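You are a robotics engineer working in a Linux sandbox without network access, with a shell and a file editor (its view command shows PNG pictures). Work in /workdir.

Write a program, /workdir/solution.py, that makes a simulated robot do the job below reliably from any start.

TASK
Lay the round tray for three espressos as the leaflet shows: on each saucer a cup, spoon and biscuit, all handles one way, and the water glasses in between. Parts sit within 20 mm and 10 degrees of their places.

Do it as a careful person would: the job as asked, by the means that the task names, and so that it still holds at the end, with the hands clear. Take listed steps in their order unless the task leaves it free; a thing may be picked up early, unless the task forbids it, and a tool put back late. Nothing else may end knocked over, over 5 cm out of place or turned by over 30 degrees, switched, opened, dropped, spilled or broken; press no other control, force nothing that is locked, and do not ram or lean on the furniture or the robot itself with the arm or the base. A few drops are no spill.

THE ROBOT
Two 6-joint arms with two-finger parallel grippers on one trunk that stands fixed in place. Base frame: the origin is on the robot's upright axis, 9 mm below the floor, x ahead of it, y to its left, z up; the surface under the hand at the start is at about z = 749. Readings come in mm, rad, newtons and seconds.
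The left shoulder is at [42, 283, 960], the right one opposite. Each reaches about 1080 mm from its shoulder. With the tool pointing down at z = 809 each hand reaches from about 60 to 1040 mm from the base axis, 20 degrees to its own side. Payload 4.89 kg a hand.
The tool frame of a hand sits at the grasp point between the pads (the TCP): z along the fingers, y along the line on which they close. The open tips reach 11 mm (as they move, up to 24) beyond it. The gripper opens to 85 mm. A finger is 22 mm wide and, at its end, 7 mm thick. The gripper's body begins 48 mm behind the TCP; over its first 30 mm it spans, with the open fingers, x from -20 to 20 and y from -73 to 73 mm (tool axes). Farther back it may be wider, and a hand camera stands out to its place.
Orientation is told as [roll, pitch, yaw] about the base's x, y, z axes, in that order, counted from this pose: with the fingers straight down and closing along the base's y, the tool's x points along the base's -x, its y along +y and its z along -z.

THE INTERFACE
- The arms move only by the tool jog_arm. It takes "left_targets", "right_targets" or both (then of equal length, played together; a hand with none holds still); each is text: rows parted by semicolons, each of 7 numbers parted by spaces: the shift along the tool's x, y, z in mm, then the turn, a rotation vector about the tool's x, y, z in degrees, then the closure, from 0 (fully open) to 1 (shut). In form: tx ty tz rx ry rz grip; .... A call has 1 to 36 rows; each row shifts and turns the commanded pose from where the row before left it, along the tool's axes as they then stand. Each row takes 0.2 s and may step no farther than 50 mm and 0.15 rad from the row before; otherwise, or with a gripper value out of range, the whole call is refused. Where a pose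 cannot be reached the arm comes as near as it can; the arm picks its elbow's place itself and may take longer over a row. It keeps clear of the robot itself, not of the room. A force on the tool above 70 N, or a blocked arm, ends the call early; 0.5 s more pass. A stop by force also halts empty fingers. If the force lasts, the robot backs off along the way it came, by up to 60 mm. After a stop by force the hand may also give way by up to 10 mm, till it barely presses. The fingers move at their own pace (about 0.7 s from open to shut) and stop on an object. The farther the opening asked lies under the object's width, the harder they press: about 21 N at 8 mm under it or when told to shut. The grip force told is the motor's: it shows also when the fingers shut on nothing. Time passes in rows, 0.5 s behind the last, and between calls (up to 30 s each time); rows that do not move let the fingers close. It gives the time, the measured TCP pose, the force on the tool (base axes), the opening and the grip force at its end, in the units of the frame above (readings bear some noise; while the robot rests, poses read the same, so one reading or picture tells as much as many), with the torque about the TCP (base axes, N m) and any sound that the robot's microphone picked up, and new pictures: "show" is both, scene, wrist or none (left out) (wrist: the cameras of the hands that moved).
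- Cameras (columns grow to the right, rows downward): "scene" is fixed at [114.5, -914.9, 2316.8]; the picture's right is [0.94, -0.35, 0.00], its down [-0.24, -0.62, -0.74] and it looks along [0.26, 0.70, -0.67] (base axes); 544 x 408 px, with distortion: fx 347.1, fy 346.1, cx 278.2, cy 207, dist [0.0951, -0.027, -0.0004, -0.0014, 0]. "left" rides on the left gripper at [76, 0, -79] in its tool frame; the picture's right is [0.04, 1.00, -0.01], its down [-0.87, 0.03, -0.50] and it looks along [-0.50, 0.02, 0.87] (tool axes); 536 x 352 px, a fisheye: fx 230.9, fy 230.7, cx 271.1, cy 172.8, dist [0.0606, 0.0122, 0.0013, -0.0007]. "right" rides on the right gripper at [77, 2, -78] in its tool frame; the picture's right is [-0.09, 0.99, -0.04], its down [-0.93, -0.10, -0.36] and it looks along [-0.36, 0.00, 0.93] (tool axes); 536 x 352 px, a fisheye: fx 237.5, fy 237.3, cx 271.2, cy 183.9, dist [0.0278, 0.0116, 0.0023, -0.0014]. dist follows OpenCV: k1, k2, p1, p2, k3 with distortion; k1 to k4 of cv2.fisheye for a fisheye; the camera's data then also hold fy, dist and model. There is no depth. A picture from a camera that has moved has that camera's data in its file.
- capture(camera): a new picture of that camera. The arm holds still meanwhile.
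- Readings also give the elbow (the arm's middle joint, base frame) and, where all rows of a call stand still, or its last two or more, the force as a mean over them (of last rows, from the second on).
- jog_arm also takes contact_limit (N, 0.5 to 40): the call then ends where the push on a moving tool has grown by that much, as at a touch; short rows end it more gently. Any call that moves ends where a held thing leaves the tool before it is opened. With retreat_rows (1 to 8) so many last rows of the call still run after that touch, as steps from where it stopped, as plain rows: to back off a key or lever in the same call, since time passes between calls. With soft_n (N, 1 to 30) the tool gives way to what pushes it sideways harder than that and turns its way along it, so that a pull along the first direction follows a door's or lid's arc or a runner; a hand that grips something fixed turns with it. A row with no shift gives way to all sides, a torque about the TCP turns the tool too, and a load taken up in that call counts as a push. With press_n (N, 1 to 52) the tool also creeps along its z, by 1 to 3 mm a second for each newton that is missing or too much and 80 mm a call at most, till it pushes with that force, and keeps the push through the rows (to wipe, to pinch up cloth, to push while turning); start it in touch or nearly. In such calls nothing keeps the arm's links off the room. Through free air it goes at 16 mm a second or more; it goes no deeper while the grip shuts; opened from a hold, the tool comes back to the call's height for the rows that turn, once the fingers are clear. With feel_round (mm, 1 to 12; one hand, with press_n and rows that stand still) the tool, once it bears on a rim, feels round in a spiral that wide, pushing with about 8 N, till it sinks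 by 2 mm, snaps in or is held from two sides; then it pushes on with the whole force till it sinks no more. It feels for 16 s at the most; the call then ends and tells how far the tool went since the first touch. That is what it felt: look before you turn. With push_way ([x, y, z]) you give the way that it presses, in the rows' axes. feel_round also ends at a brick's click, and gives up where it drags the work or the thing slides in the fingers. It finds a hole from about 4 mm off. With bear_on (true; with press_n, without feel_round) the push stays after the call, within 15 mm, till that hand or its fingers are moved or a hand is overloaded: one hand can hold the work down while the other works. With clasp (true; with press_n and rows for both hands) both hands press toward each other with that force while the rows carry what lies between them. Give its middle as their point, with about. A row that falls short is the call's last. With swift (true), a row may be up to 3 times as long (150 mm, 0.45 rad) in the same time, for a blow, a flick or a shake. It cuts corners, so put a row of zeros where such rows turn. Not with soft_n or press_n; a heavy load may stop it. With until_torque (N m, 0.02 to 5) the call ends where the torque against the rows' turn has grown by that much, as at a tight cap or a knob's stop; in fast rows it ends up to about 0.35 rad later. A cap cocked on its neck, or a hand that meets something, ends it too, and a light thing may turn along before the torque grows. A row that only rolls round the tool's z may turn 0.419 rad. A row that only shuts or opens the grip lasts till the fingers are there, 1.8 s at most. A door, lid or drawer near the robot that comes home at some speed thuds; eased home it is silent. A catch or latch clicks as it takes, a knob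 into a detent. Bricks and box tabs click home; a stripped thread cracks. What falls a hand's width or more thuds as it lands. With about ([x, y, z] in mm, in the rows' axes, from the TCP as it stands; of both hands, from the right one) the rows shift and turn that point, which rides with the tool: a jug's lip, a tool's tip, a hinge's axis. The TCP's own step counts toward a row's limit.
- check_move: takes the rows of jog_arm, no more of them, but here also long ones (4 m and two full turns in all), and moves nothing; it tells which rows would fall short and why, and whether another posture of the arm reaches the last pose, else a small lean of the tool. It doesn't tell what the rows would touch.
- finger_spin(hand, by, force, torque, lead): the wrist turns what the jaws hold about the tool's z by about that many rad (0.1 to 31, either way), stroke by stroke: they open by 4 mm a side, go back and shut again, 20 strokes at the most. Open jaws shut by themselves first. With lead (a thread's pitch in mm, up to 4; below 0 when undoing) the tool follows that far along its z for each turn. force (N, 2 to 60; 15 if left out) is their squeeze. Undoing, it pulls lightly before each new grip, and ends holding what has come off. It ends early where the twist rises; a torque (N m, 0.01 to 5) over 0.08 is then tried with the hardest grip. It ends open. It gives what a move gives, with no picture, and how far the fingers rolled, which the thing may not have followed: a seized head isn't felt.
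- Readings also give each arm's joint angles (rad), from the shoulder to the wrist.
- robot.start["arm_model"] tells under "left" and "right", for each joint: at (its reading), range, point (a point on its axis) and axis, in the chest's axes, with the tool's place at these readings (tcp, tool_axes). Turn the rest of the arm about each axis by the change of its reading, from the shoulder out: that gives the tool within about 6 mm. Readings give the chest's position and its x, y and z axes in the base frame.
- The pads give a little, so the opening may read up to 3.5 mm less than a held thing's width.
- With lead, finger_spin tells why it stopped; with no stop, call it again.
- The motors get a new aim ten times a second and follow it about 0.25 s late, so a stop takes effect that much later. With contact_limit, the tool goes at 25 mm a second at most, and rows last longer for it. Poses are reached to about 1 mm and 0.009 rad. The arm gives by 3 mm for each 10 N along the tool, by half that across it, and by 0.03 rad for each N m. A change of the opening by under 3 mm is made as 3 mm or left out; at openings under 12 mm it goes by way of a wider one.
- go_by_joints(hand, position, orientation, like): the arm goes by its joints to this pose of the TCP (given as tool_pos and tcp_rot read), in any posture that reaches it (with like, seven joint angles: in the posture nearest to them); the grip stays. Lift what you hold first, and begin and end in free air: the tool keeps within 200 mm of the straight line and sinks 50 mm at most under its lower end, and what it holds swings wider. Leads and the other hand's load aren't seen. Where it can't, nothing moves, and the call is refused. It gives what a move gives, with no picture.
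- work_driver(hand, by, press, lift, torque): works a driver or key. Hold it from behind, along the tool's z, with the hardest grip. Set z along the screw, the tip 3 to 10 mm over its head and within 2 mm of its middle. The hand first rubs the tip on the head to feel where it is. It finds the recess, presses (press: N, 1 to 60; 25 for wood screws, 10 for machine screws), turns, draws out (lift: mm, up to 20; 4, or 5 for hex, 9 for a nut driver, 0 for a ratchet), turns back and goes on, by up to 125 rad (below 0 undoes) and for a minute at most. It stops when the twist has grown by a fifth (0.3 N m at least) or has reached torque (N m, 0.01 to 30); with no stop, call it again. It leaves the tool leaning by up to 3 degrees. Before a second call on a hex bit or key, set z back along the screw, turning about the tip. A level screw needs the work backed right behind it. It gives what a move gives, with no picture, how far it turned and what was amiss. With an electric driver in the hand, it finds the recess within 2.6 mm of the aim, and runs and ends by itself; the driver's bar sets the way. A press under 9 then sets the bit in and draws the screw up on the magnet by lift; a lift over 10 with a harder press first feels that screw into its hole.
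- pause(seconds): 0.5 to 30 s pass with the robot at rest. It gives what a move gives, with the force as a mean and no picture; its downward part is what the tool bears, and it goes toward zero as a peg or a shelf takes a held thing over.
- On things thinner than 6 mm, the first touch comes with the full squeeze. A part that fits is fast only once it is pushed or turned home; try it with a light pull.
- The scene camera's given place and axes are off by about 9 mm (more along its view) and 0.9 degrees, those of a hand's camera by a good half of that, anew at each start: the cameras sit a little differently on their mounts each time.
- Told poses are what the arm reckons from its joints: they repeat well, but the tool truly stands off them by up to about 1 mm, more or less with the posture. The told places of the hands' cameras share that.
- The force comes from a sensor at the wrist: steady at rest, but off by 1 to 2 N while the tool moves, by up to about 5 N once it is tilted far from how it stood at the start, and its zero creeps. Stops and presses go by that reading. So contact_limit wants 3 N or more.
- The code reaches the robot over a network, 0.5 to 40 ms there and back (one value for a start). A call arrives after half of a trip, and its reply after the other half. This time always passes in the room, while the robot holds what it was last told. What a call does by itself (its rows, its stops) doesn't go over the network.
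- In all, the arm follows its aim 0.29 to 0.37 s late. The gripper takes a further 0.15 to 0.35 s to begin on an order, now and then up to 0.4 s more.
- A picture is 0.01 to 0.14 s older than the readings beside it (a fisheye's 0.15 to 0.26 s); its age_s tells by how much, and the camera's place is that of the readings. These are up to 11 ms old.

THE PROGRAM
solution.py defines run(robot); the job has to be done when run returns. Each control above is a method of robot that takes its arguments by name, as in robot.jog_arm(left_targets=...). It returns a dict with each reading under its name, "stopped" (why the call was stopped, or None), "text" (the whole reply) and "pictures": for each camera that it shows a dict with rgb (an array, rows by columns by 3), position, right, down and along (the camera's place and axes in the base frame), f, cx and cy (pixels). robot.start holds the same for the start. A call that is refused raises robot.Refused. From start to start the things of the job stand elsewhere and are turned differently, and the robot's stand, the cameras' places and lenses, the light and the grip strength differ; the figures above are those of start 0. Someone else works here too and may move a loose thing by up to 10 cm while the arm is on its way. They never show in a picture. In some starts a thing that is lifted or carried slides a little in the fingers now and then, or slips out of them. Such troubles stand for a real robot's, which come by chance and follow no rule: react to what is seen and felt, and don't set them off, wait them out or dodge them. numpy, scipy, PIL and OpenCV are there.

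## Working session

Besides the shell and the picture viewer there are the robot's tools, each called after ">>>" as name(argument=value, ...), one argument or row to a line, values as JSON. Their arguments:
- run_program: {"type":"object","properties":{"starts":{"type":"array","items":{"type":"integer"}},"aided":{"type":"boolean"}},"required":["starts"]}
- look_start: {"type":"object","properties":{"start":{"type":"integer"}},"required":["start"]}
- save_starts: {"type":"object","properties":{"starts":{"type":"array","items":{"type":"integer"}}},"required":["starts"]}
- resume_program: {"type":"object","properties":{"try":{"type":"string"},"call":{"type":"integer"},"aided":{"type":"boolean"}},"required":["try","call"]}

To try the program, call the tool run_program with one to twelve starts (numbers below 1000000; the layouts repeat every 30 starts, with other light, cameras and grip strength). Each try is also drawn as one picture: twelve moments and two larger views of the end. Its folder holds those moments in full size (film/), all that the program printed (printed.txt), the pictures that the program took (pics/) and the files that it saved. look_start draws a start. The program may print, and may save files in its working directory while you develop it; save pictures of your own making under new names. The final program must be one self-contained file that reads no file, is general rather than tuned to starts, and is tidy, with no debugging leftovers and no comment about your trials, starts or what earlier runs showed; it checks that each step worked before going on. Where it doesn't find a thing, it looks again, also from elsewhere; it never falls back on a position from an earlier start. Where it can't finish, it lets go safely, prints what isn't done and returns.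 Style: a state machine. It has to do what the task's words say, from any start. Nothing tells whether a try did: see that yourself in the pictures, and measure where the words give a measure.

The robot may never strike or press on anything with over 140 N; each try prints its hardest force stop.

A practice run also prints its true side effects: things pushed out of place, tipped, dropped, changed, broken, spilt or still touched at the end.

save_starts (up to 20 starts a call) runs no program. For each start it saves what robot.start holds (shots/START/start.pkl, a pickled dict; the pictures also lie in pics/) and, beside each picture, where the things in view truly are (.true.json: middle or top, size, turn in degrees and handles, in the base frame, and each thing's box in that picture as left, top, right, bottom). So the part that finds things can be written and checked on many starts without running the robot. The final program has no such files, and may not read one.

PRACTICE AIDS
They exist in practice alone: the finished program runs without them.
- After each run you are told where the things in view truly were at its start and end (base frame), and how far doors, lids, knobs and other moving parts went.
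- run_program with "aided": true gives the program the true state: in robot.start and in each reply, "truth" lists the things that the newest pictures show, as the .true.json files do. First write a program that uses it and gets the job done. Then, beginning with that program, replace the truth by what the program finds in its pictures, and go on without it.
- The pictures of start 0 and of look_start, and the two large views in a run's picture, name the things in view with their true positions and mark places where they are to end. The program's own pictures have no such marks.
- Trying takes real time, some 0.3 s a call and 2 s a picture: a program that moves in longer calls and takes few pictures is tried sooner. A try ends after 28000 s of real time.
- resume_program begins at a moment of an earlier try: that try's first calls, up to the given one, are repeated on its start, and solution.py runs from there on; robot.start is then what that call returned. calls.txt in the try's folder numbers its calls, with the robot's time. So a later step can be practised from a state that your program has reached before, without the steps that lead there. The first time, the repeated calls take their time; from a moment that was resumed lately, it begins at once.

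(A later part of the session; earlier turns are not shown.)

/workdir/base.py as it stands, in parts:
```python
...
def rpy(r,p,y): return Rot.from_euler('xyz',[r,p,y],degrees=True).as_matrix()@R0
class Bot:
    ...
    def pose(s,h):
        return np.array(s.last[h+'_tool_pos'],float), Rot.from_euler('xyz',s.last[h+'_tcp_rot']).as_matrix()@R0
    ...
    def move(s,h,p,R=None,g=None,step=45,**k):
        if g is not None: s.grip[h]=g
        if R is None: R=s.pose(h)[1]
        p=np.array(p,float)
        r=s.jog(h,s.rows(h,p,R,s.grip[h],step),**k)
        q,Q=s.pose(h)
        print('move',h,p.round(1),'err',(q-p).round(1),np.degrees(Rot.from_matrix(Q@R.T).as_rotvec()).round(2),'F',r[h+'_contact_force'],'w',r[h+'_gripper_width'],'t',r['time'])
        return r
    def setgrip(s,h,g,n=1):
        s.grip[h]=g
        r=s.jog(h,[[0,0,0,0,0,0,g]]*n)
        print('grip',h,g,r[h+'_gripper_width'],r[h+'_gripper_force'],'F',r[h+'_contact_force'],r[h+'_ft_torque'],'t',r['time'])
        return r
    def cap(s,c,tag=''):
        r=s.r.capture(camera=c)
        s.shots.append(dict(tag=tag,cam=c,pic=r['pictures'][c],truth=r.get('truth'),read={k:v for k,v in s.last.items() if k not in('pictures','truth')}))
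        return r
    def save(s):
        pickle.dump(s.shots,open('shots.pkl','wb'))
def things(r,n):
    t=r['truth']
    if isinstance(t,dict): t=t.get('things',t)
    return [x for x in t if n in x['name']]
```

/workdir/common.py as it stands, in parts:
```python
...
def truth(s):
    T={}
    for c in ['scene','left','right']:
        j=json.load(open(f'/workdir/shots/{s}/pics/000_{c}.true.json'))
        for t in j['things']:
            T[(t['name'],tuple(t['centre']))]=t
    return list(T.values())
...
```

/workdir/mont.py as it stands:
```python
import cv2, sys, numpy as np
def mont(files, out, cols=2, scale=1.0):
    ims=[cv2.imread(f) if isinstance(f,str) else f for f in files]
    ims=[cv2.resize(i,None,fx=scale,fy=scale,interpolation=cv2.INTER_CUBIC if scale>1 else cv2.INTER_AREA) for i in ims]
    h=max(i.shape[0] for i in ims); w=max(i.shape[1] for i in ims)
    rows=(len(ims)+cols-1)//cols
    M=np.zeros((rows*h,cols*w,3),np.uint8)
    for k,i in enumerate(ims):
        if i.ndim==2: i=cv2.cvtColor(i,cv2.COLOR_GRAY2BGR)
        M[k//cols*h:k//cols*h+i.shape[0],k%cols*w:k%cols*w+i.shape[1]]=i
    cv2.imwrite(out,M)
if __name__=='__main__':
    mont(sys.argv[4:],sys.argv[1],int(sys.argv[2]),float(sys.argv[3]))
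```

View /workdir/v/a.png

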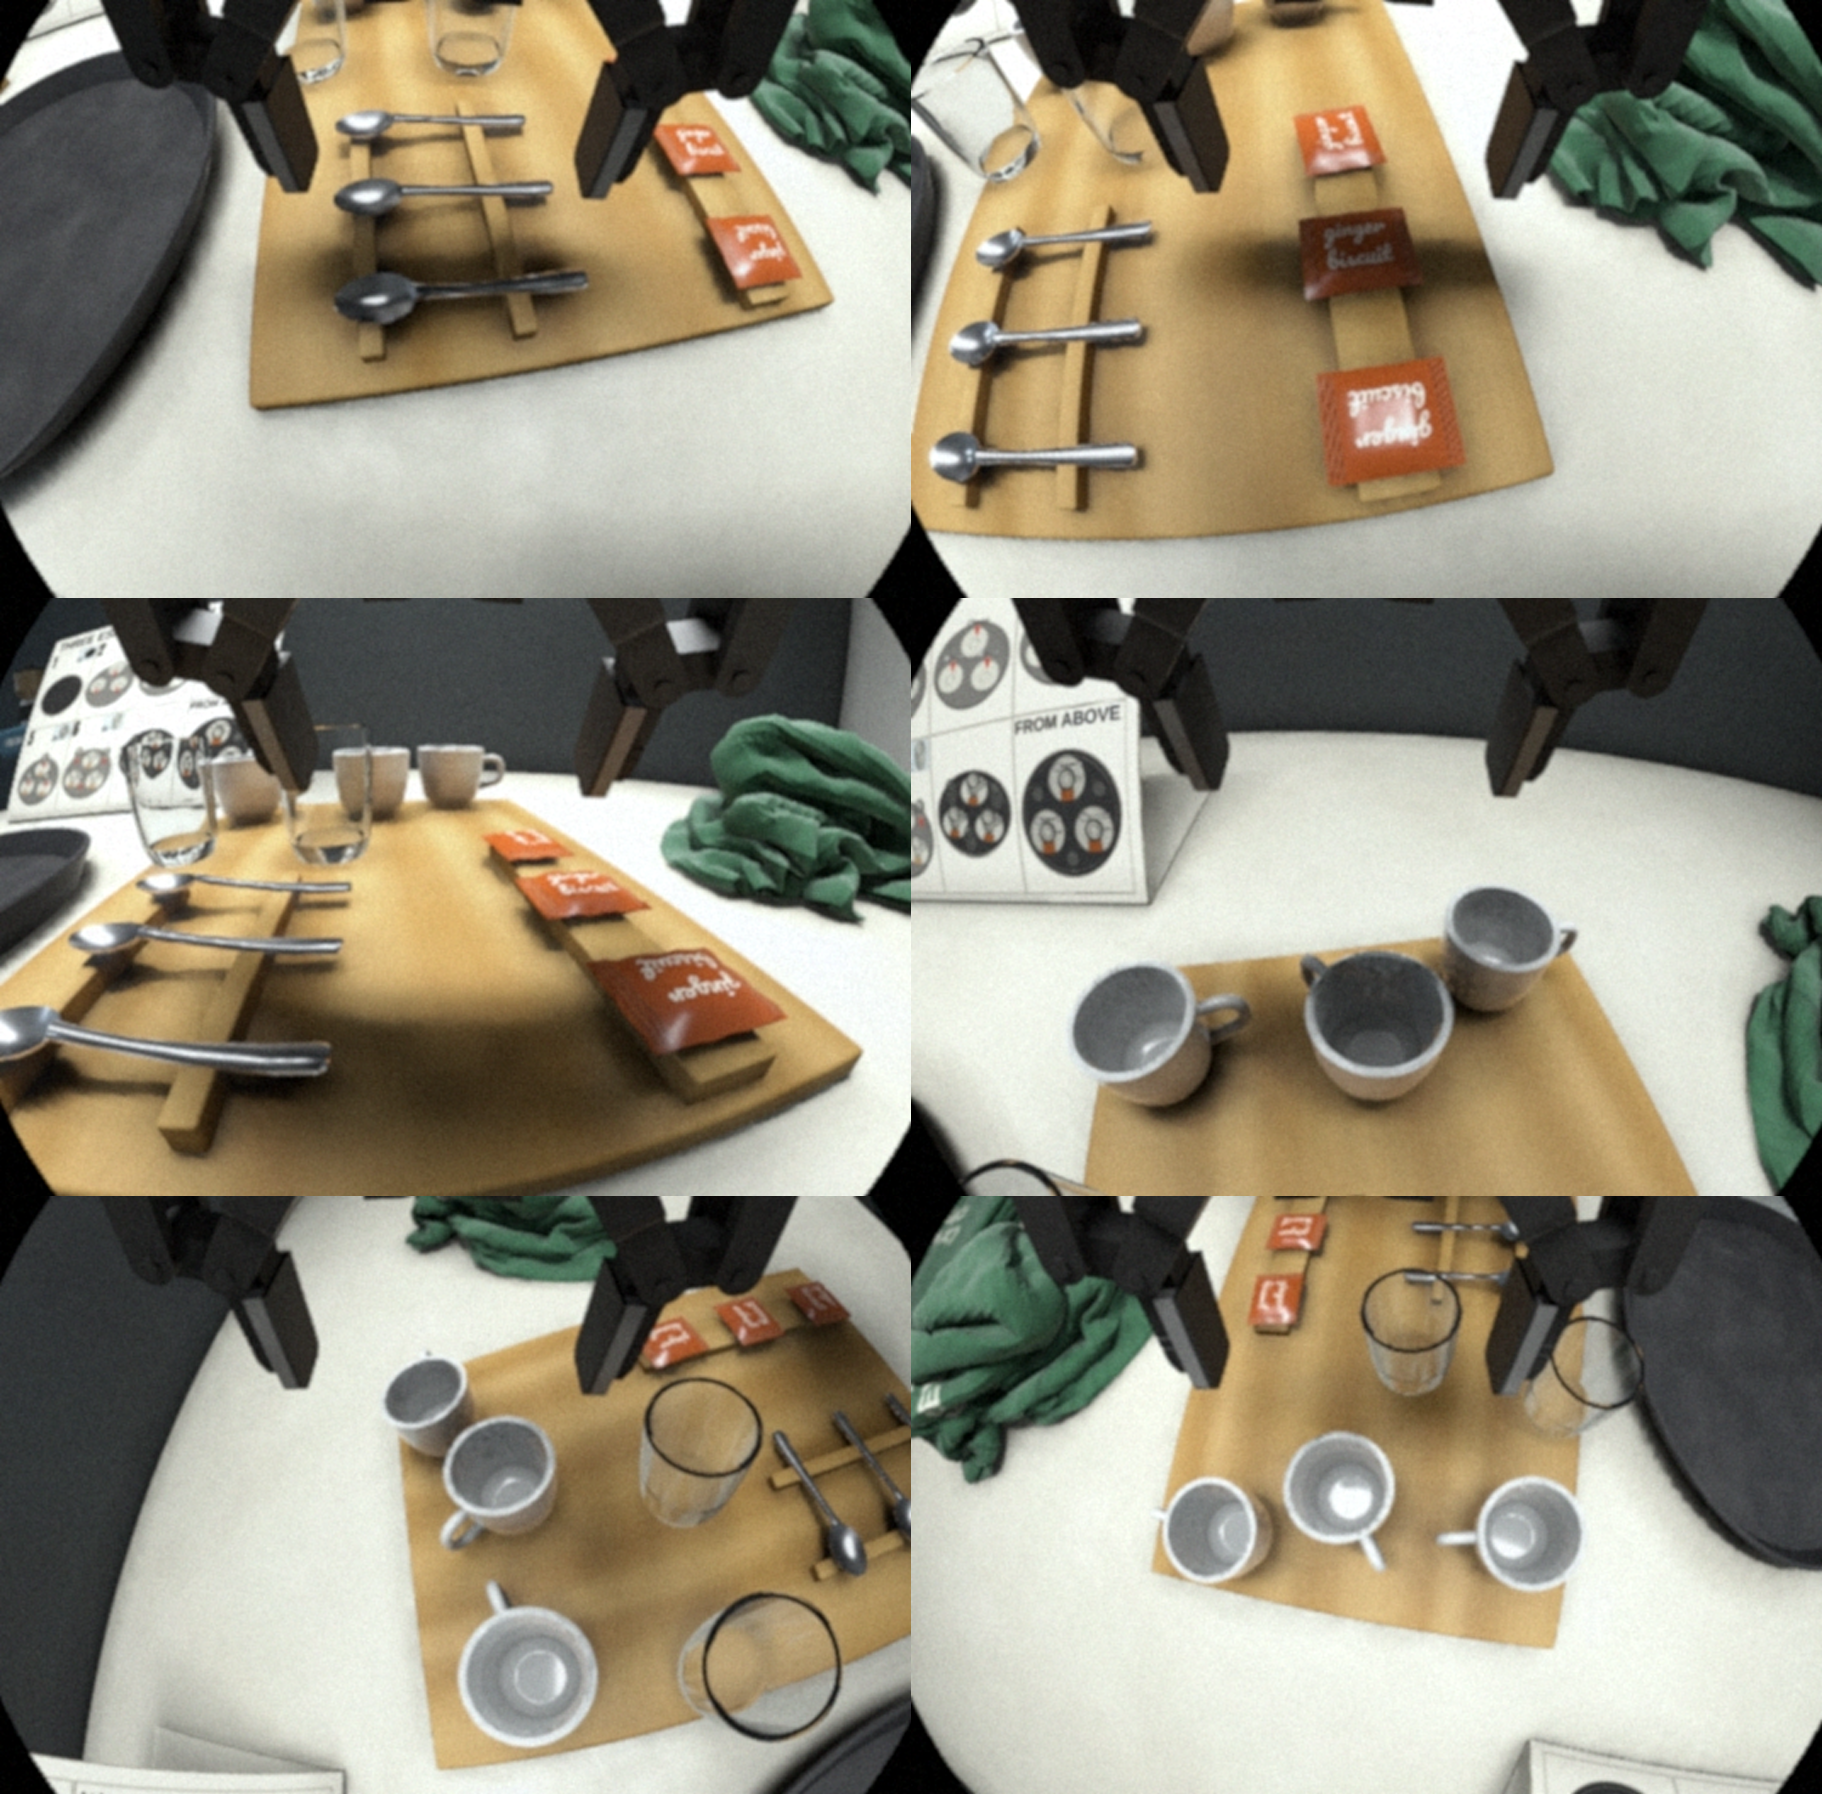

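View /workdir/v/b.png

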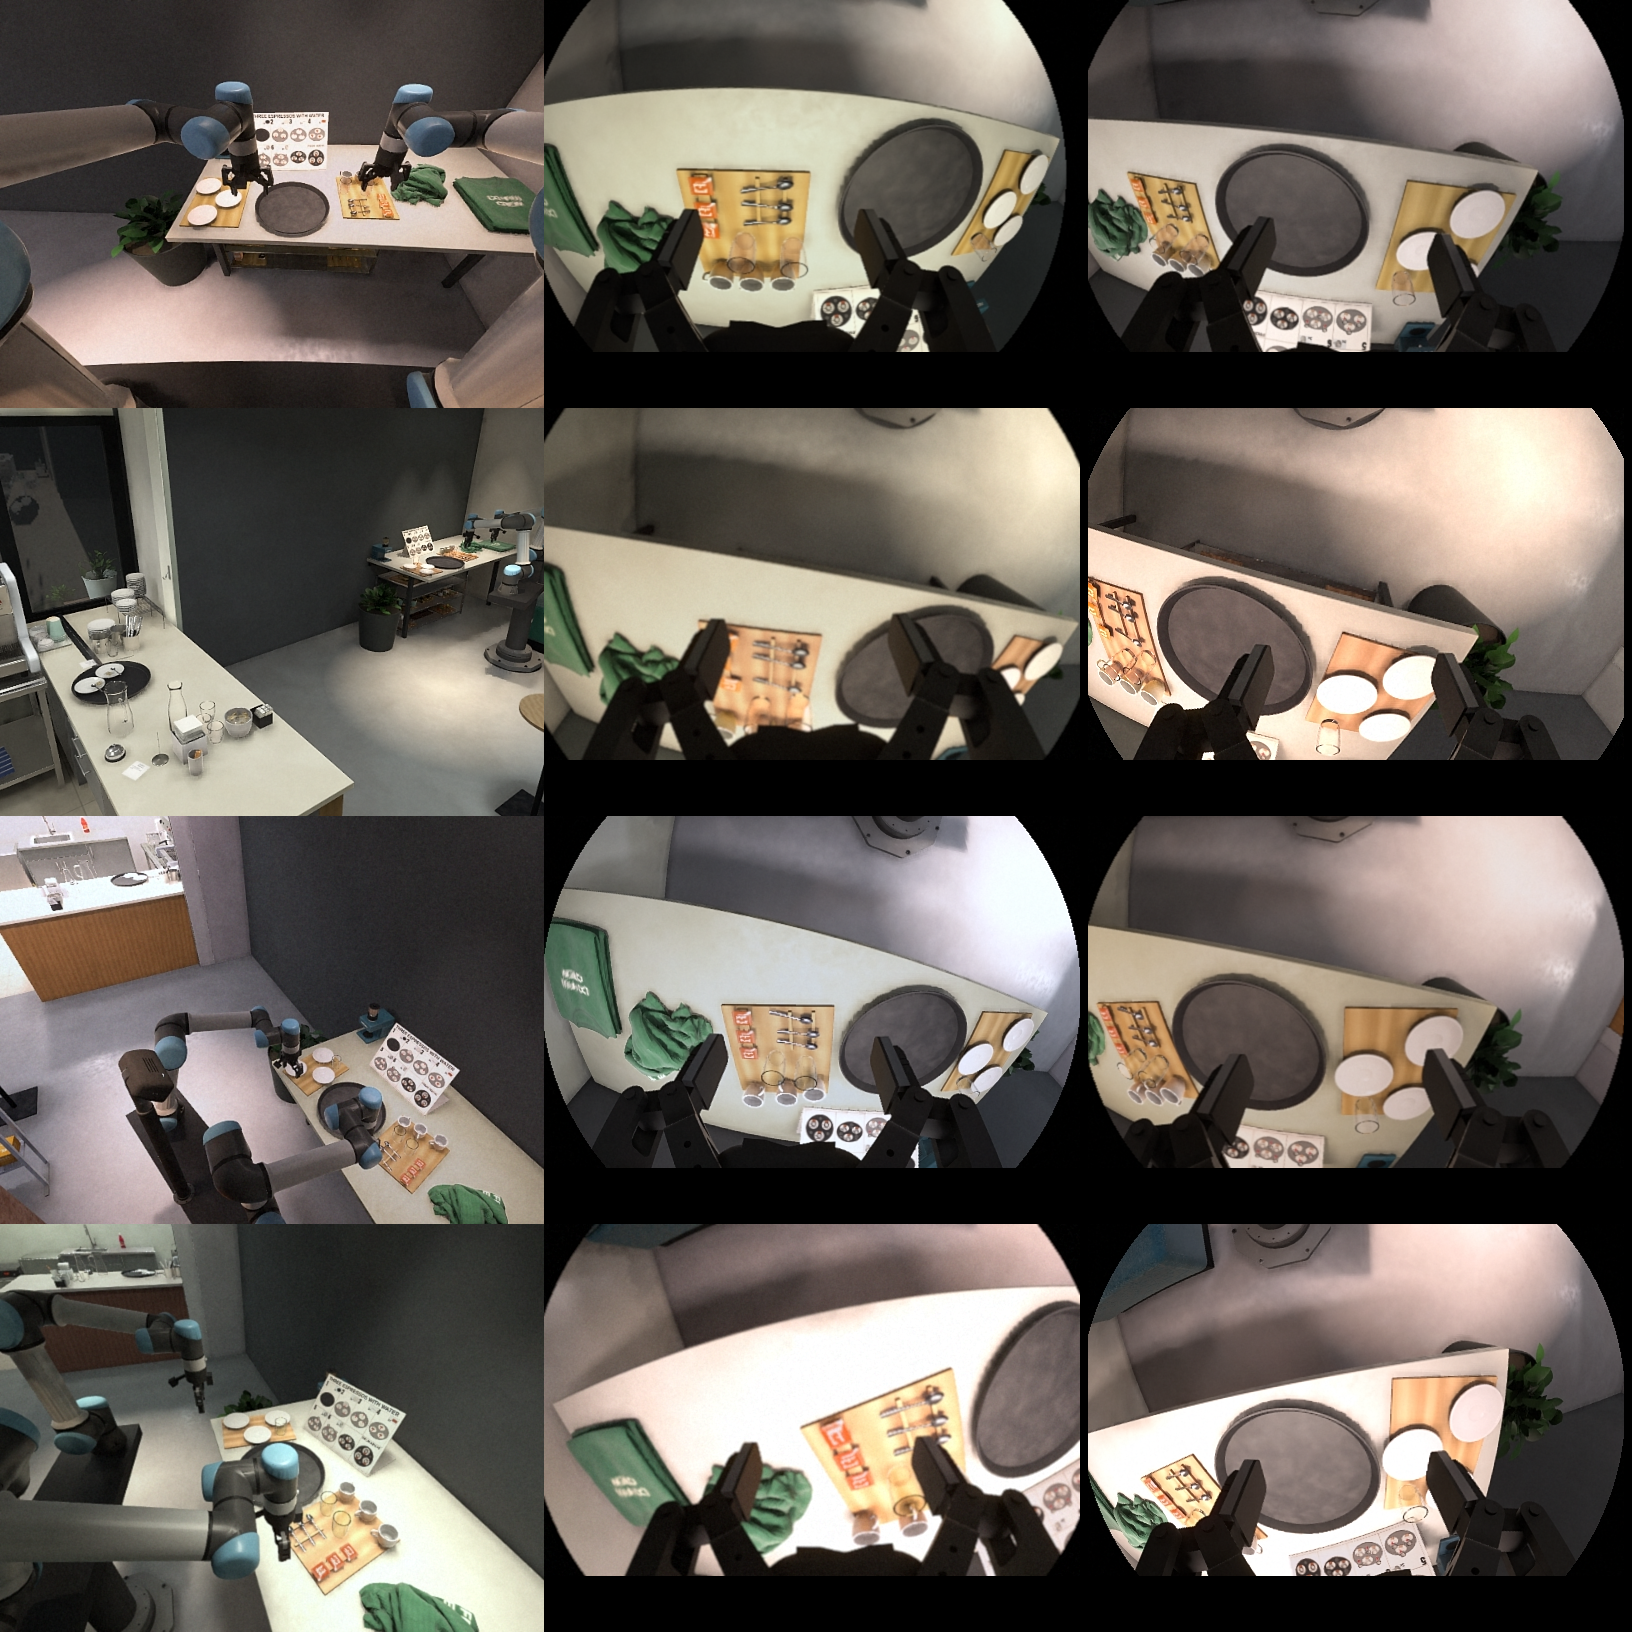

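```bash
cd /workdir; cat >> common.py <<'E'
def shots(run,st='*'):
    return pickle.load(open(glob.glob(f'/workdir/runs/{run:03d}_start{st}/shots.pkl')[0],'rb'))
E
python3 - <<'E'
from common import *
S=shots(6,2); T=shots(6,4)
mont([s['pic']['rgb'][::-1,::-1,::-1].copy() for s in S[7:]+[T[10],T[6]]],'v/b.png',2,1.7)
for s in S+T:
    for t in s['truth']:
        if not any(k in t['name'] for k in ['cup','spoon','glass','tray','biscuit','saucer']): print(t)
for s in range(30):
    T=truth(s)
    g=lambda n:[t for t in T if n in t['name']]
    tr=g('tray')[0]; z0=tr['foot_top_z'][0]
    print(s,tr['yaw'],'%.3f'%(tr['size'][0]/350),'sp',[(t['yaw'],t['tilt'],t['centre'][2]-z0) for t in g('spoon')],'bi',[(t['yaw'],t['tilt'],t['centre'][2]-z0) for t in g('biscuit')],'gl',[t['centre'][:2] for t in g('glass')])
E
```

```text
{'name': 'beech board', 'centre': [889.0, -306.0, 756.0], 'size': [266.0, 349.0, 18.0], 'yaw': -80.0, 'tilt': 0, 'foot_top_z': [747.0, 764.0]}
{'name': 'beech board', 'centre': [829.0, 332.0, 752.0], 'size': [270.0, 315.0, 10.0], 'yaw': -91.0, 'tilt': 0, 'foot_top_z': [747.0, 756.0]}
{'name': 'beech board', 'centre': [889.0, -306.0, 756.0], 'size': [266.0, 349.0, 18.0], 'yaw': -80.0, 'tilt': 0, 'foot_top_z': [747.0, 764.0]}
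{'name': 'beech board', 'centre': [889.0, -306.0, 756.0], 'size': [266.0, 349.0, 18.0], 'yaw': -80.0, 'tilt': 0, 'foot_top_z': [747.0, 764.0]}
0 -94.0 0.969 sp [(100.0, 1, 23.0), (103.0, 1, 24.0), (116.0, 4, 21.0)] bi [(-166.0, 0, 24.0), (102.0, 0, 24.0), (100.0, 0, 24.0)] gl [[923.0, -177.0], [937.0, -257.0], [861.0, 297.0]]
1 -170.0 1.060 sp [(85.0, 1, 23.0), (85.0, 1, 23.0), (85.0, 1, 23.0)] bi [(101.0, 0, 24.0), (85.0, 0, 24.0), (-88.0, 0, 24.0)] gl [[915.0, -221.0], [935.0, -303.0], [907.0, 334.0]]
2 -83.0 0.923 sp [(100.0, 1, 21.0), (100.0, 1, 21.0), (100.0, 1, 21.0)] bi [(99.0, 0, 22.0), (-79.0, 0, 22.0), (16.0, 0, 22.0)] gl [[894.0, -189.0], [899.0, -283.0], [931.0, 260.0]]
3 -106.0 1.000 sp [(76.0, 1, 23.0), (75.0, 1, 23.0), (62.0, 1, 23.0)] bi [(71.0, 0, 24.0), (71.0, 0, 24.0), (71.0, 0, 24.0)] gl [[863.0, -377.0], [824.0, -459.0], [996.0, 99.0]]
4 -112.0 0.991 sp [(104.0, 1, 22.0), (89.0, 1, 22.0), (101.0, 1, 22.0)] bi [(89.0, 0, 22.0), (89.0, 0, 22.0), (177.0, 0, 22.0)] gl [[892.0, -262.0], [877.0, -364.0], [931.0, 275.0]]
5 -87.0 1.074 sp [(81.0, 2, 23.0), (79.0, 2, 23.0), (75.0, 2, 23.0)] bi [(-116.0, 0, 23.0), (76.0, 0, 23.0), (-108.0, 0, 23.0)] gl [[874.0, -421.0], [884.0, -509.0], [1042.0, 69.0]]
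6 -88.0 1.009 sp [(77.0, 3, 21.0), (90.0, 1, 23.0), (84.0, 1, 23.0)] bi [(90.0, 0, 24.0), (90.0, 0, 24.0), (90.0, 0, 24.0)] gl [[830.0, -430.0], [815.0, -506.0], [952.0, 89.0]]
7 -80.0 1.071 sp [(112.0, 1, 23.0), (108.0, 1, 23.0), (112.0, 1, 23.0)] bi [(23.0, 0, 24.0), (112.0, 0, 24.0), (110.0, 0, 24.0)] gl [[916.0, -79.0], [930.0, -166.0], [841.0, 405.0]]
8 -86.0 0.931 sp [(79.0, 1, 22.0), (69.0, 1, 22.0), (77.0, 1, 22.0)] bi [(168.0, 0, 22.0), (-179.0, 0, 22.0), (79.0, 0, 22.0)] gl [[844.0, -372.0], [859.0, -455.0], [961.0, 108.0]]
9 -104.0 1.043 sp [(91.0, 2, 22.0), (70.0, 2, 19.0), (77.0, 3, 21.0)] bi [(93.0, 0, 22.0), (-101.0, 0, 22.0), (83.0, 0, 22.0)] gl [[886.0, -372.0], [862.0, -454.0], [986.0, 169.0]]
10 -81.0 0.943 sp [(111.0, 1, 24.0), (104.0, 1, 24.0), (111.0, 1, 24.0)] bi [(111.0, 0, 24.0), (111.0, 0, 24.0), (116.0, 0, 24.0)] gl [[916.0, -105.0], [938.0, -215.0], [844.0, 358.0]]
11 -91.0 1.009 sp [(70.0, 1, 21.0), (71.0, 2, 21.0), (87.0, 1, 21.0)] bi [(70.0, 0, 22.0), (-19.0, 0, 22.0), (70.0, 0, 22.0)] gl [[874.0, -417.0], [845.0, -479.0], [1000.0, 99.0]]
12 -73.0 1.071 sp [(88.0, 1, 25.0), (88.0, 1, 25.0), (88.0, 1, 25.0)] bi [(88.0, 0, 25.0), (88.0, 0, 25.0), (88.0, 0, 25.0)] gl [[858.0, -327.0], [892.0, -411.0], [940.0, 184.0]]
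13 -71.0 1.066 sp [(129.0, 1, 24.0), (113.0, 2, 23.0), (116.0, 1, 24.0)] bi [(-162.0, 0, 24.0), (108.0, 0, 24.0), (-70.0, 0, 24.0)] gl [[940.0, -189.0], [955.0, -266.0], [852.0, 347.0]]
14 -99.0 1.060 sp [(87.0, 4, 21.0), (69.0, 1, 20.0), (81.0, 3, 21.0)] bi [(-107.0, 0, 23.0), (-107.0, 0, 23.0), (83.0, 0, 23.0)] gl [[897.0, -417.0], [863.0, -512.0], [985.0, 83.0]]
15 -77.0 0.931 sp [(132.0, 1, 24.0), (132.0, 4, 22.0), (148.0, 3, 24.0)] bi [(15.0, 0, 25.0), (109.0, 0, 25.0), (18.0, 0, 25.0)] gl [[869.0, -19.0], [916.0, -125.0], [819.0, 447.0]]
16 -104.0 0.946 sp [(98.0, 2, 23.0), (94.0, 1, 23.0), (94.0, 1, 23.0)] bi [(94.0, 0, 24.0), (-174.0, 0, 24.0), (94.0, 0, 24.0)] gl [[905.0, -175.0], [905.0, -245.0], [921.0, 395.0]]
17 -89.0 1.063 sp [(90.0, 1, 23.0), (85.0, 1, 24.0), (90.0, 1, 24.0)] bi [(90.0, 0, 25.0), (90.0, 0, 25.0), (90.0, 0, 25.0)] gl [[938.0, -244.0], [907.0, -355.0], [906.0, 288.0]]
18 -85.0 1.057 sp [(76.0, 2, 23.0), (91.0, 1, 25.0), (75.0, 3, 23.0)] bi [(65.0, 0, 25.0), (85.0, 0, 25.0), (-82.0, 0, 25.0)] gl [[867.0, -450.0], [821.0, -512.0], [1024.0, 86.0]]
19 -73.0 1.051 sp [(122.0, 1, 22.0), (114.0, 1, 22.0), (120.0, 1, 20.0)] bi [(-66.0, 0, 23.0), (-66.0, 0, 23.0), (-66.0, 0, 23.0)] gl [[848.0, -70.0], [882.0, -151.0], [834.0, 410.0]]
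20 -90.0 1.037 sp [(100.0, 1, 24.0), (87.0, 1, 24.0), (97.0, 1, 24.0)] bi [(97.0, 0, 24.0), (97.0, 0, 24.0), (-170.0, 0, 24.0)] gl [[932.0, -133.0], [944.0, -222.0], [846.0, 413.0]]
21 -97.0 1.074 sp [(91.0, 1, 24.0), (91.0, 1, 24.0), (91.0, 1, 24.0)] bi [(91.0, 0, 25.0), (-178.0, 0, 25.0), (91.0, 0, 25.0)] gl [[886.0, -258.0], [875.0, -333.0], [965.0, 221.0]]
22 -84.0 0.983 sp [(89.0, 1, 24.0), (89.0, 1, 24.0), (79.0, 2, 22.0)] bi [(-91.0, 0, 24.0), (-91.0, 0, 24.0), (-91.0, 0, 24.0)] gl [[931.0, -134.0], [917.0, -222.0], [884.0, 365.0]]
23 -60.0 1.031 sp [(97.0, 0, 22.0), (88.0, 3, 19.0), (94.0, 2, 19.0)] bi [(-82.0, 0, 23.0), (121.0, 0, 23.0), (128.0, 0, 23.0)] gl [[921.0, -134.0], [939.0, -236.0], [844.0, 389.0]]
24 -98.0 1.009 sp [(86.0, 1, 25.0), (92.0, 1, 25.0), (92.0, 1, 25.0)] bi [(92.0, 0, 25.0), (91.0, 0, 25.0), (92.0, 0, 25.0)] gl [[858.0, -229.0], [868.0, -328.0], [943.0, 324.0]]
25 -84.0 1.063 sp [(88.0, 2, 24.0), (86.0, 2, 23.0), (88.0, 2, 24.0)] bi [(-92.0, 0, 25.0), (-101.0, 0, 25.0), (-92.0, 0, 25.0)] gl [[863.0, -284.0], [848.0, -359.0], [970.0, 247.0]]
26 -74.0 0.991 sp [(90.0, 2, 22.0), (93.0, 1, 22.0), (93.0, 1, 22.0)] bi [(93.0, 0, 23.0), (93.0, 0, 23.0), (93.0, 0, 23.0)] gl [[928.0, -195.0], [924.0, -271.0], [867.0, 353.0]]
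27 -94.0 1.040 sp [(97.0, 1, 23.0), (91.0, 2, 23.0), (85.0, 2, 23.0)] bi [(92.0, 0, 24.0), (92.0, 0, 24.0), (92.0, 0, 24.0)] gl [[835.0, -285.0], [865.0, -353.0], [958.0, 238.0]]
28 -112.0 1.026 sp [(89.0, 1, 22.0), (88.0, 1, 22.0), (66.0, 1, 22.0)] bi [(89.0, 0, 23.0), (178.0, 0, 23.0), (89.0, 0, 23.0)] gl [[881.0, -217.0], [874.0, -306.0], [937.0, 279.0]]
29 -105.0 0.989 sp [(86.0, 1, 23.0), (65.0, 4, 20.0), (84.0, 2, 21.0)] bi [(-106.0, 0, 23.0), (79.0, 0, 23.0), (77.0, 0, 23.0)] gl [[857.0, -333.0], [877.0, -404.0], [940.0, 177.0]]
```

View /workdir/v/b.png

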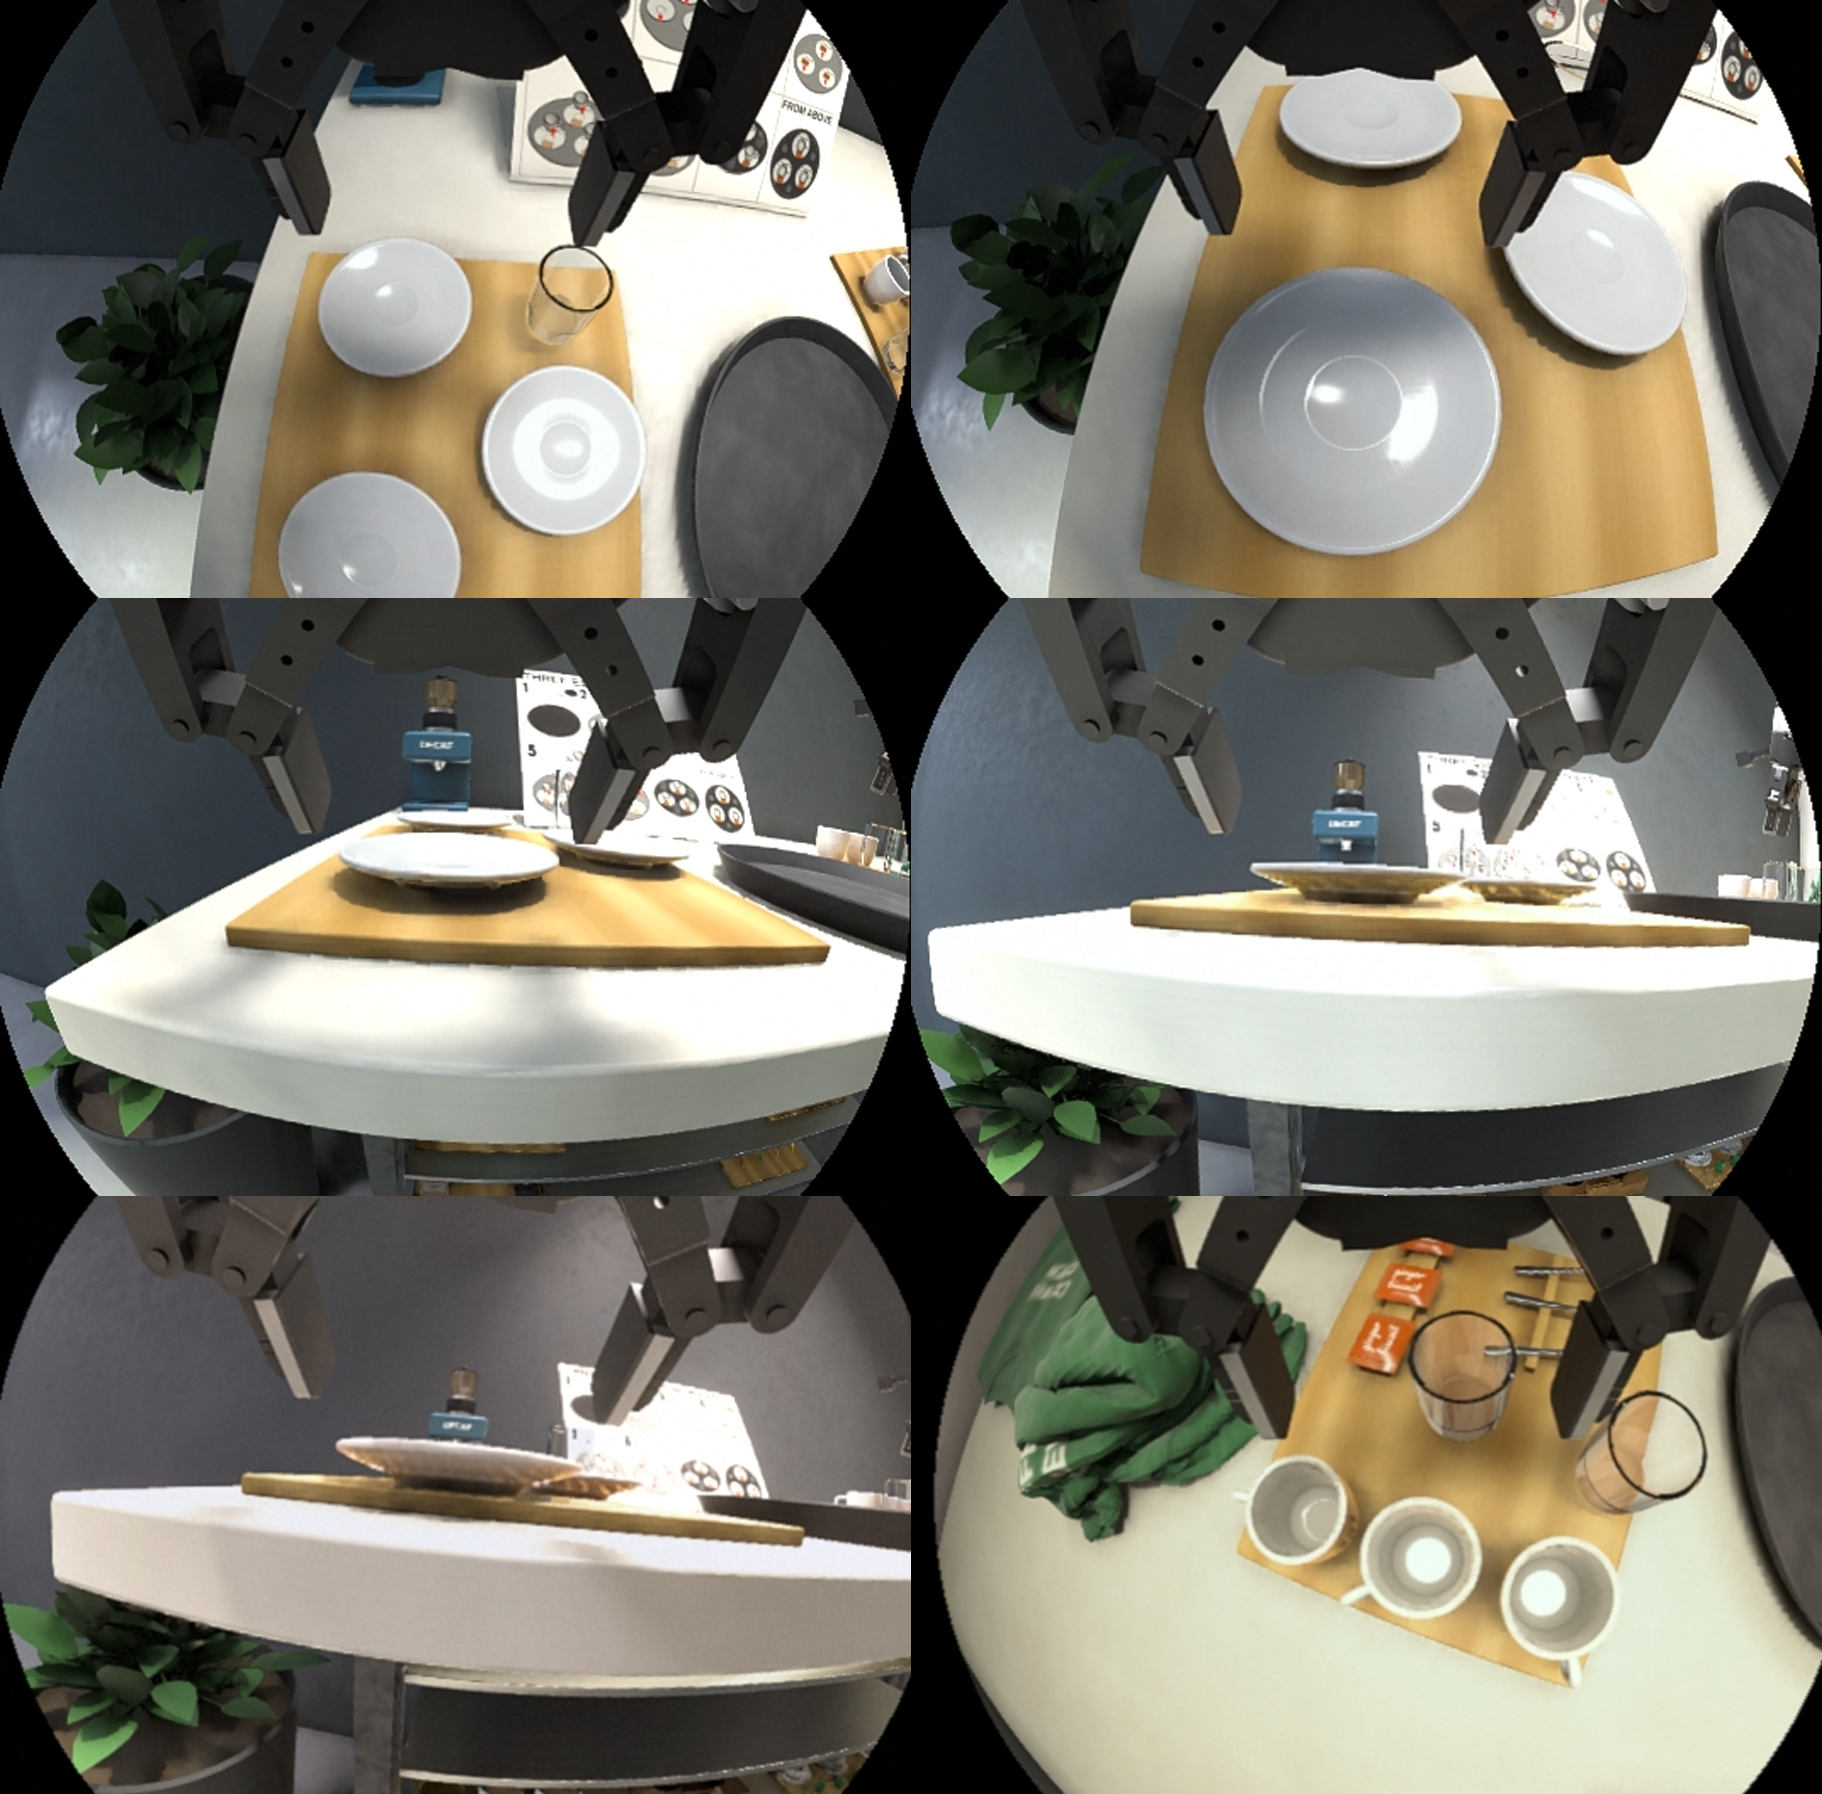

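```bash
cd /workdir; cat >> base.py <<'E'
def tipz(w): return np.sqrt(57.5**2-(w/2-5.7)**2)-33
def rimR(az,el,side):
    az,el=np.radians([az,el]); u=np.array([np.cos(az),np.sin(az),0]); Z=np.array([0,0,1.])
    d=u*np.cos(el)-Z*np.sin(el); n=u*np.sin(el)+Z*np.cos(el)
    y=n*side
    return np.stack([np.cross(y,d),y,d],1),u,d,n
def show(r,n):
    print('   truth',[(t['centre'],t['yaw'],t['tilt'],t['foot_top_z']) for t in things(r,n)])
E
cat base.py > solution.py; cat >> solution.py <<'E'
def run(robot):
    b=Bot(robot); Z=np.array([0,0,1.])
    h='left'
    tr=things(robot.start,'tray')[0]; c=np.array(tr['centre'])
    S=things(robot.start,'saucer')
    b.move(h,[c[0],c[1],900])
    for g in [.2,.4,.6,.75,.85,1]: b.setgrip(h,g)
    for p in [c,S[1]['centre'],[720,290,0]]:
        b.move(h,[p[0],p[1],820],rpy(0,0,0))
        b.last=robot.pause(seconds=.5); print('after pause',b.pose(h)[0])
        r=b.move(h,[p[0],p[1],760],contact_limit=3,step=2); print(r['stopped'])
        b.last=robot.pause(seconds=.5); print('after pause',b.pose(h)[0],b.last[h+'_contact_force'])
        b.move(h,[p[0],p[1],820])
    print(r['text'])
    b.move(h,[720,290,920])
    b.move('right',[740,100,880],rpy(0,-35,85))
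    s=S[1]; sc=np.array(s['centre']); r_=s['size'][0]/2; zb=s['foot_top_z'][0]
    R,u,d,n=rimR(0,42,-1)
    w=18
    edge=np.array([sc[0],sc[1],zb+15])-u*r_
    tip=edge+11*d-1.5*n
    tcp=tip+n*w/2-d*tipz(w)
    b.move(h,tcp-d*30+Z*80,R,g=1-w/85)
    b.move(h,tcp-d*30,R)
    b.move(h,tcp,R,contact_limit=4)
    show(b.cap('right'),'saucer'); b.cap('left')
    show(b.setgrip(h,1),'saucer')
    show(b.cap('right'),'saucer')
    show(b.move(h,tcp+Z*20,R,step=5),'saucer')
    show(b.move(h,tcp+Z*70,R,step=10),'saucer')
    b.last=robot.pause(seconds=1); print(b.last['text'])
    show(b.cap('right'),'saucer'); b.cap('left')
    show(b.move(h,tcp+Z*5,R,step=8),'saucer')
    show(b.setgrip(h,1-w/85),'saucer')
    show(b.move(h,tcp-d*30,R,step=8),'saucer')
    show(b.cap('right'),'saucer')
    b.save()
E
```

```text
(no output)
```

>>> run_program(
  starts=[4],
  aided=true,
)

```text
start 4: the program ran to its end; ended at 59 s after 40 calls; force stops 0; side effects: none; picture: runs/007_start4/film.png
truly, at the start (base frame, mm): round bar tray middle [784.0, -4.0, 758.0], turned -112.0 degrees; small saucer middle [712.0, 395.0, 764.0], turned -135.0 degrees; demitasse cup middle [982.0, -278.0, 782.0], turned 32.0 degrees; demitasse spoon middle [739.0, -312.0, 767.0], turned 104.0 degrees; wrapped ginger biscuit middle [736.0, -430.0, 767.0], turned 89.0 degrees; small water glass middle [892.0, -262.0, 792.0], turned 147.0 degrees; small saucer middle [824.0, 303.0, 764.0], turned -172.0 degrees; demitasse cup middle [983.0, -363.0, 782.0], turned -41.0 degrees; demitasse spoon middle [779.0, -312.0, 767.0], turned 89.0 degrees; wrapped ginger biscuit middle [790.0, -431.0, 767.0], turned 89.0 degrees; small water glass middle [877.0, -364.0, 792.0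], turned -166.0 degrees; small saucer middle [918.0, 421.0, 764.0], turned -179.0 degrees; demitasse cup middle [974.0, -438.0, 782.0], turned -85.0 degrees; demitasse spoon middle [819.0, -314.0, 767.0], turned 101.0 degrees; wrapped ginger biscuit middle [844.0, -433.0, 767.0], turned 177.0 degrees; small water glass middle [931.0, 275.0, 792.0], turned -45.0 degrees
truly, at the end (base frame, mm): round bar tray middle [784.0, -4.0, 758.0], turned -112.0 degrees; small saucer middle [712.0, 395.0, 764.0], turned -135.0 degrees; small water glass middle [892.0, -262.0, 792.0], turned 147.0 degrees; small saucer middle [826.0, 305.0, 764.0], turned -170.0 degrees; small saucer middle [918.0, 421.0, 764.0], turned -179.0 degrees; small water glass middle [931.0, 275.0, 792.0], turned -45.0 degrees; beech board middle [833.0, 352.0, 750.0], turned -92.0 degrees
179.0, 0, [755.0, 773.0])]
move left [756.6 303.  804.5] err [-0.2  0.3  0.1] [-0.   -0.13 -0.1 ] F [0.1, -0.3, 1.2] w 5.1 t 50.9
   truth [([712.0, 395.0, 764.0], -135.0, 0, [755.0, 773.0]), ([823.0, 304.0, 772.0], -172.0, 15, [746.0, 798.0]), ([918.0, 421.0, 764.0], -179.0, 0, [755.0, 773.0])]
move left [756.6 303.  854.5] err [ 0.3  0.2 -0.3] [ 0.    0.22 -0.1 ] F [0.4, 0.0, -1.0] w 4.1 t 52.5
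   truth [([712.0, 395.0, 764.0], -135.0, 0, [755.0, 773.0]), ([819.0, 304.0, 811.0], -171.0, 27, [772.0, 850.0]), ([918.0, 421.0, 764.0], -179.0, 0, [755.0, 773.0])]
time: 54.0
left_tool_pos: [757.0, 303.2, 854.0]
left_tcp_rot: [-0.834, 0.0, 1.569]
left_contact_force: [0.4, 0.1, -1.2]
left_mean force: [0.38, -0.04, -1.02]
left_ft_torque: [0.04, 0.07, -0.01]
left_gripper_width: 4.1
left_gripper_force: 16.5
left_joint angles: [-0.033, 0.677, 0.0, 1.988, 3.501, 1.545, 1.548]
left_elbow: [326.8, 422.0, 1291.0]
right_tool_pos: [739.6, 100.4, 879.2]
right_tcp_rot: [-0.002, -0.607, 1.485]
right_contact_force: [1.2, -0.8, 1.1]
right_mean force: [1.28, -0.96, 0.96]
right_ft_torque: [0.02, 0.17, 0.1]
right_gripper_width: 85.3
right_gripper_force: 0.1
right_joint angles: [0.346, 0.85, 0.0, 1.23, 2.365, 1.026, -1.059]
right_elbow: [358.0, -305.1, 1241.0]
chest position: [0.1, 0.0, 959.9]
chest axes: [[1.0, 0.0, 0.0], [0.0, 1.0, 0.0], [0.0, 0.0, 1.0]]
head pan, tilt: [0.012, 0.782]
   truth [([712.0, 395.0, 764.0], -135.0, 0, [755.0, 773.0]), ([819.0, 304.0, 811.0], -171.0, 27, [772.0, 850.0]), ([918.0, 421.0, 764.0], -179.0, 0, [755.0, 773.0])]
move left [756.6 303.  789.5] err [0.1 0.2 2.2] [ 0.   -0.41  0.41] F [-1.0, -0.6, 3.2] w 6.5 t 56.5
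   truth [([712.0, 395.0, 764.0], -135.0, 0, [755.0, 773.0]), ([827.0, 305.0, 767.0], -170.0, 6, [751.0, 783.0]), ([918.0, 421.0, 764.0], -179.0, 0, [755.0, 773.0])]
grip left 0.788235294117647 18.1 0.1 F [0.2, -0.2, 0.6] [0.06, 0.11, 0.03] t 57.5
   truth [([712.0, 395.0, 764.0], -135.0, 0, [755.0, 773.0]), ([826.0, 305.0, 764.0], -170.0, 1, [754.0, 774.0]), ([918.0, 421.0, 764.0], -179.0, 0, [755.0, 773.0])]
move left [734.3 303.  804.6] err [ 0.2 -0.2  0.8] [ 0.   0.1 -0.1] F [0.2, -0.1, 0.3] w 18.1 t 58.9
   truth [([712.0, 395.0, 764.0], -135.0, 0, [755.0, 773.0]), ([826.0, 305.0, 764.0], -170.0, 0, [755.0, 773.0]), ([918.0, 421.0, 764.0], -179.0, 0, [755.0, 773.0])]
   truth [([712.0, 395.0, 764.0], -135.0, 0, [755.0, 773.0]), ([826.0, 305.0, 764.0], -170.0, 0, [755.0, 773.0]), ([918.0, 421.0, 764.0], -179.0, 0, [755.0, 773.0])]
```

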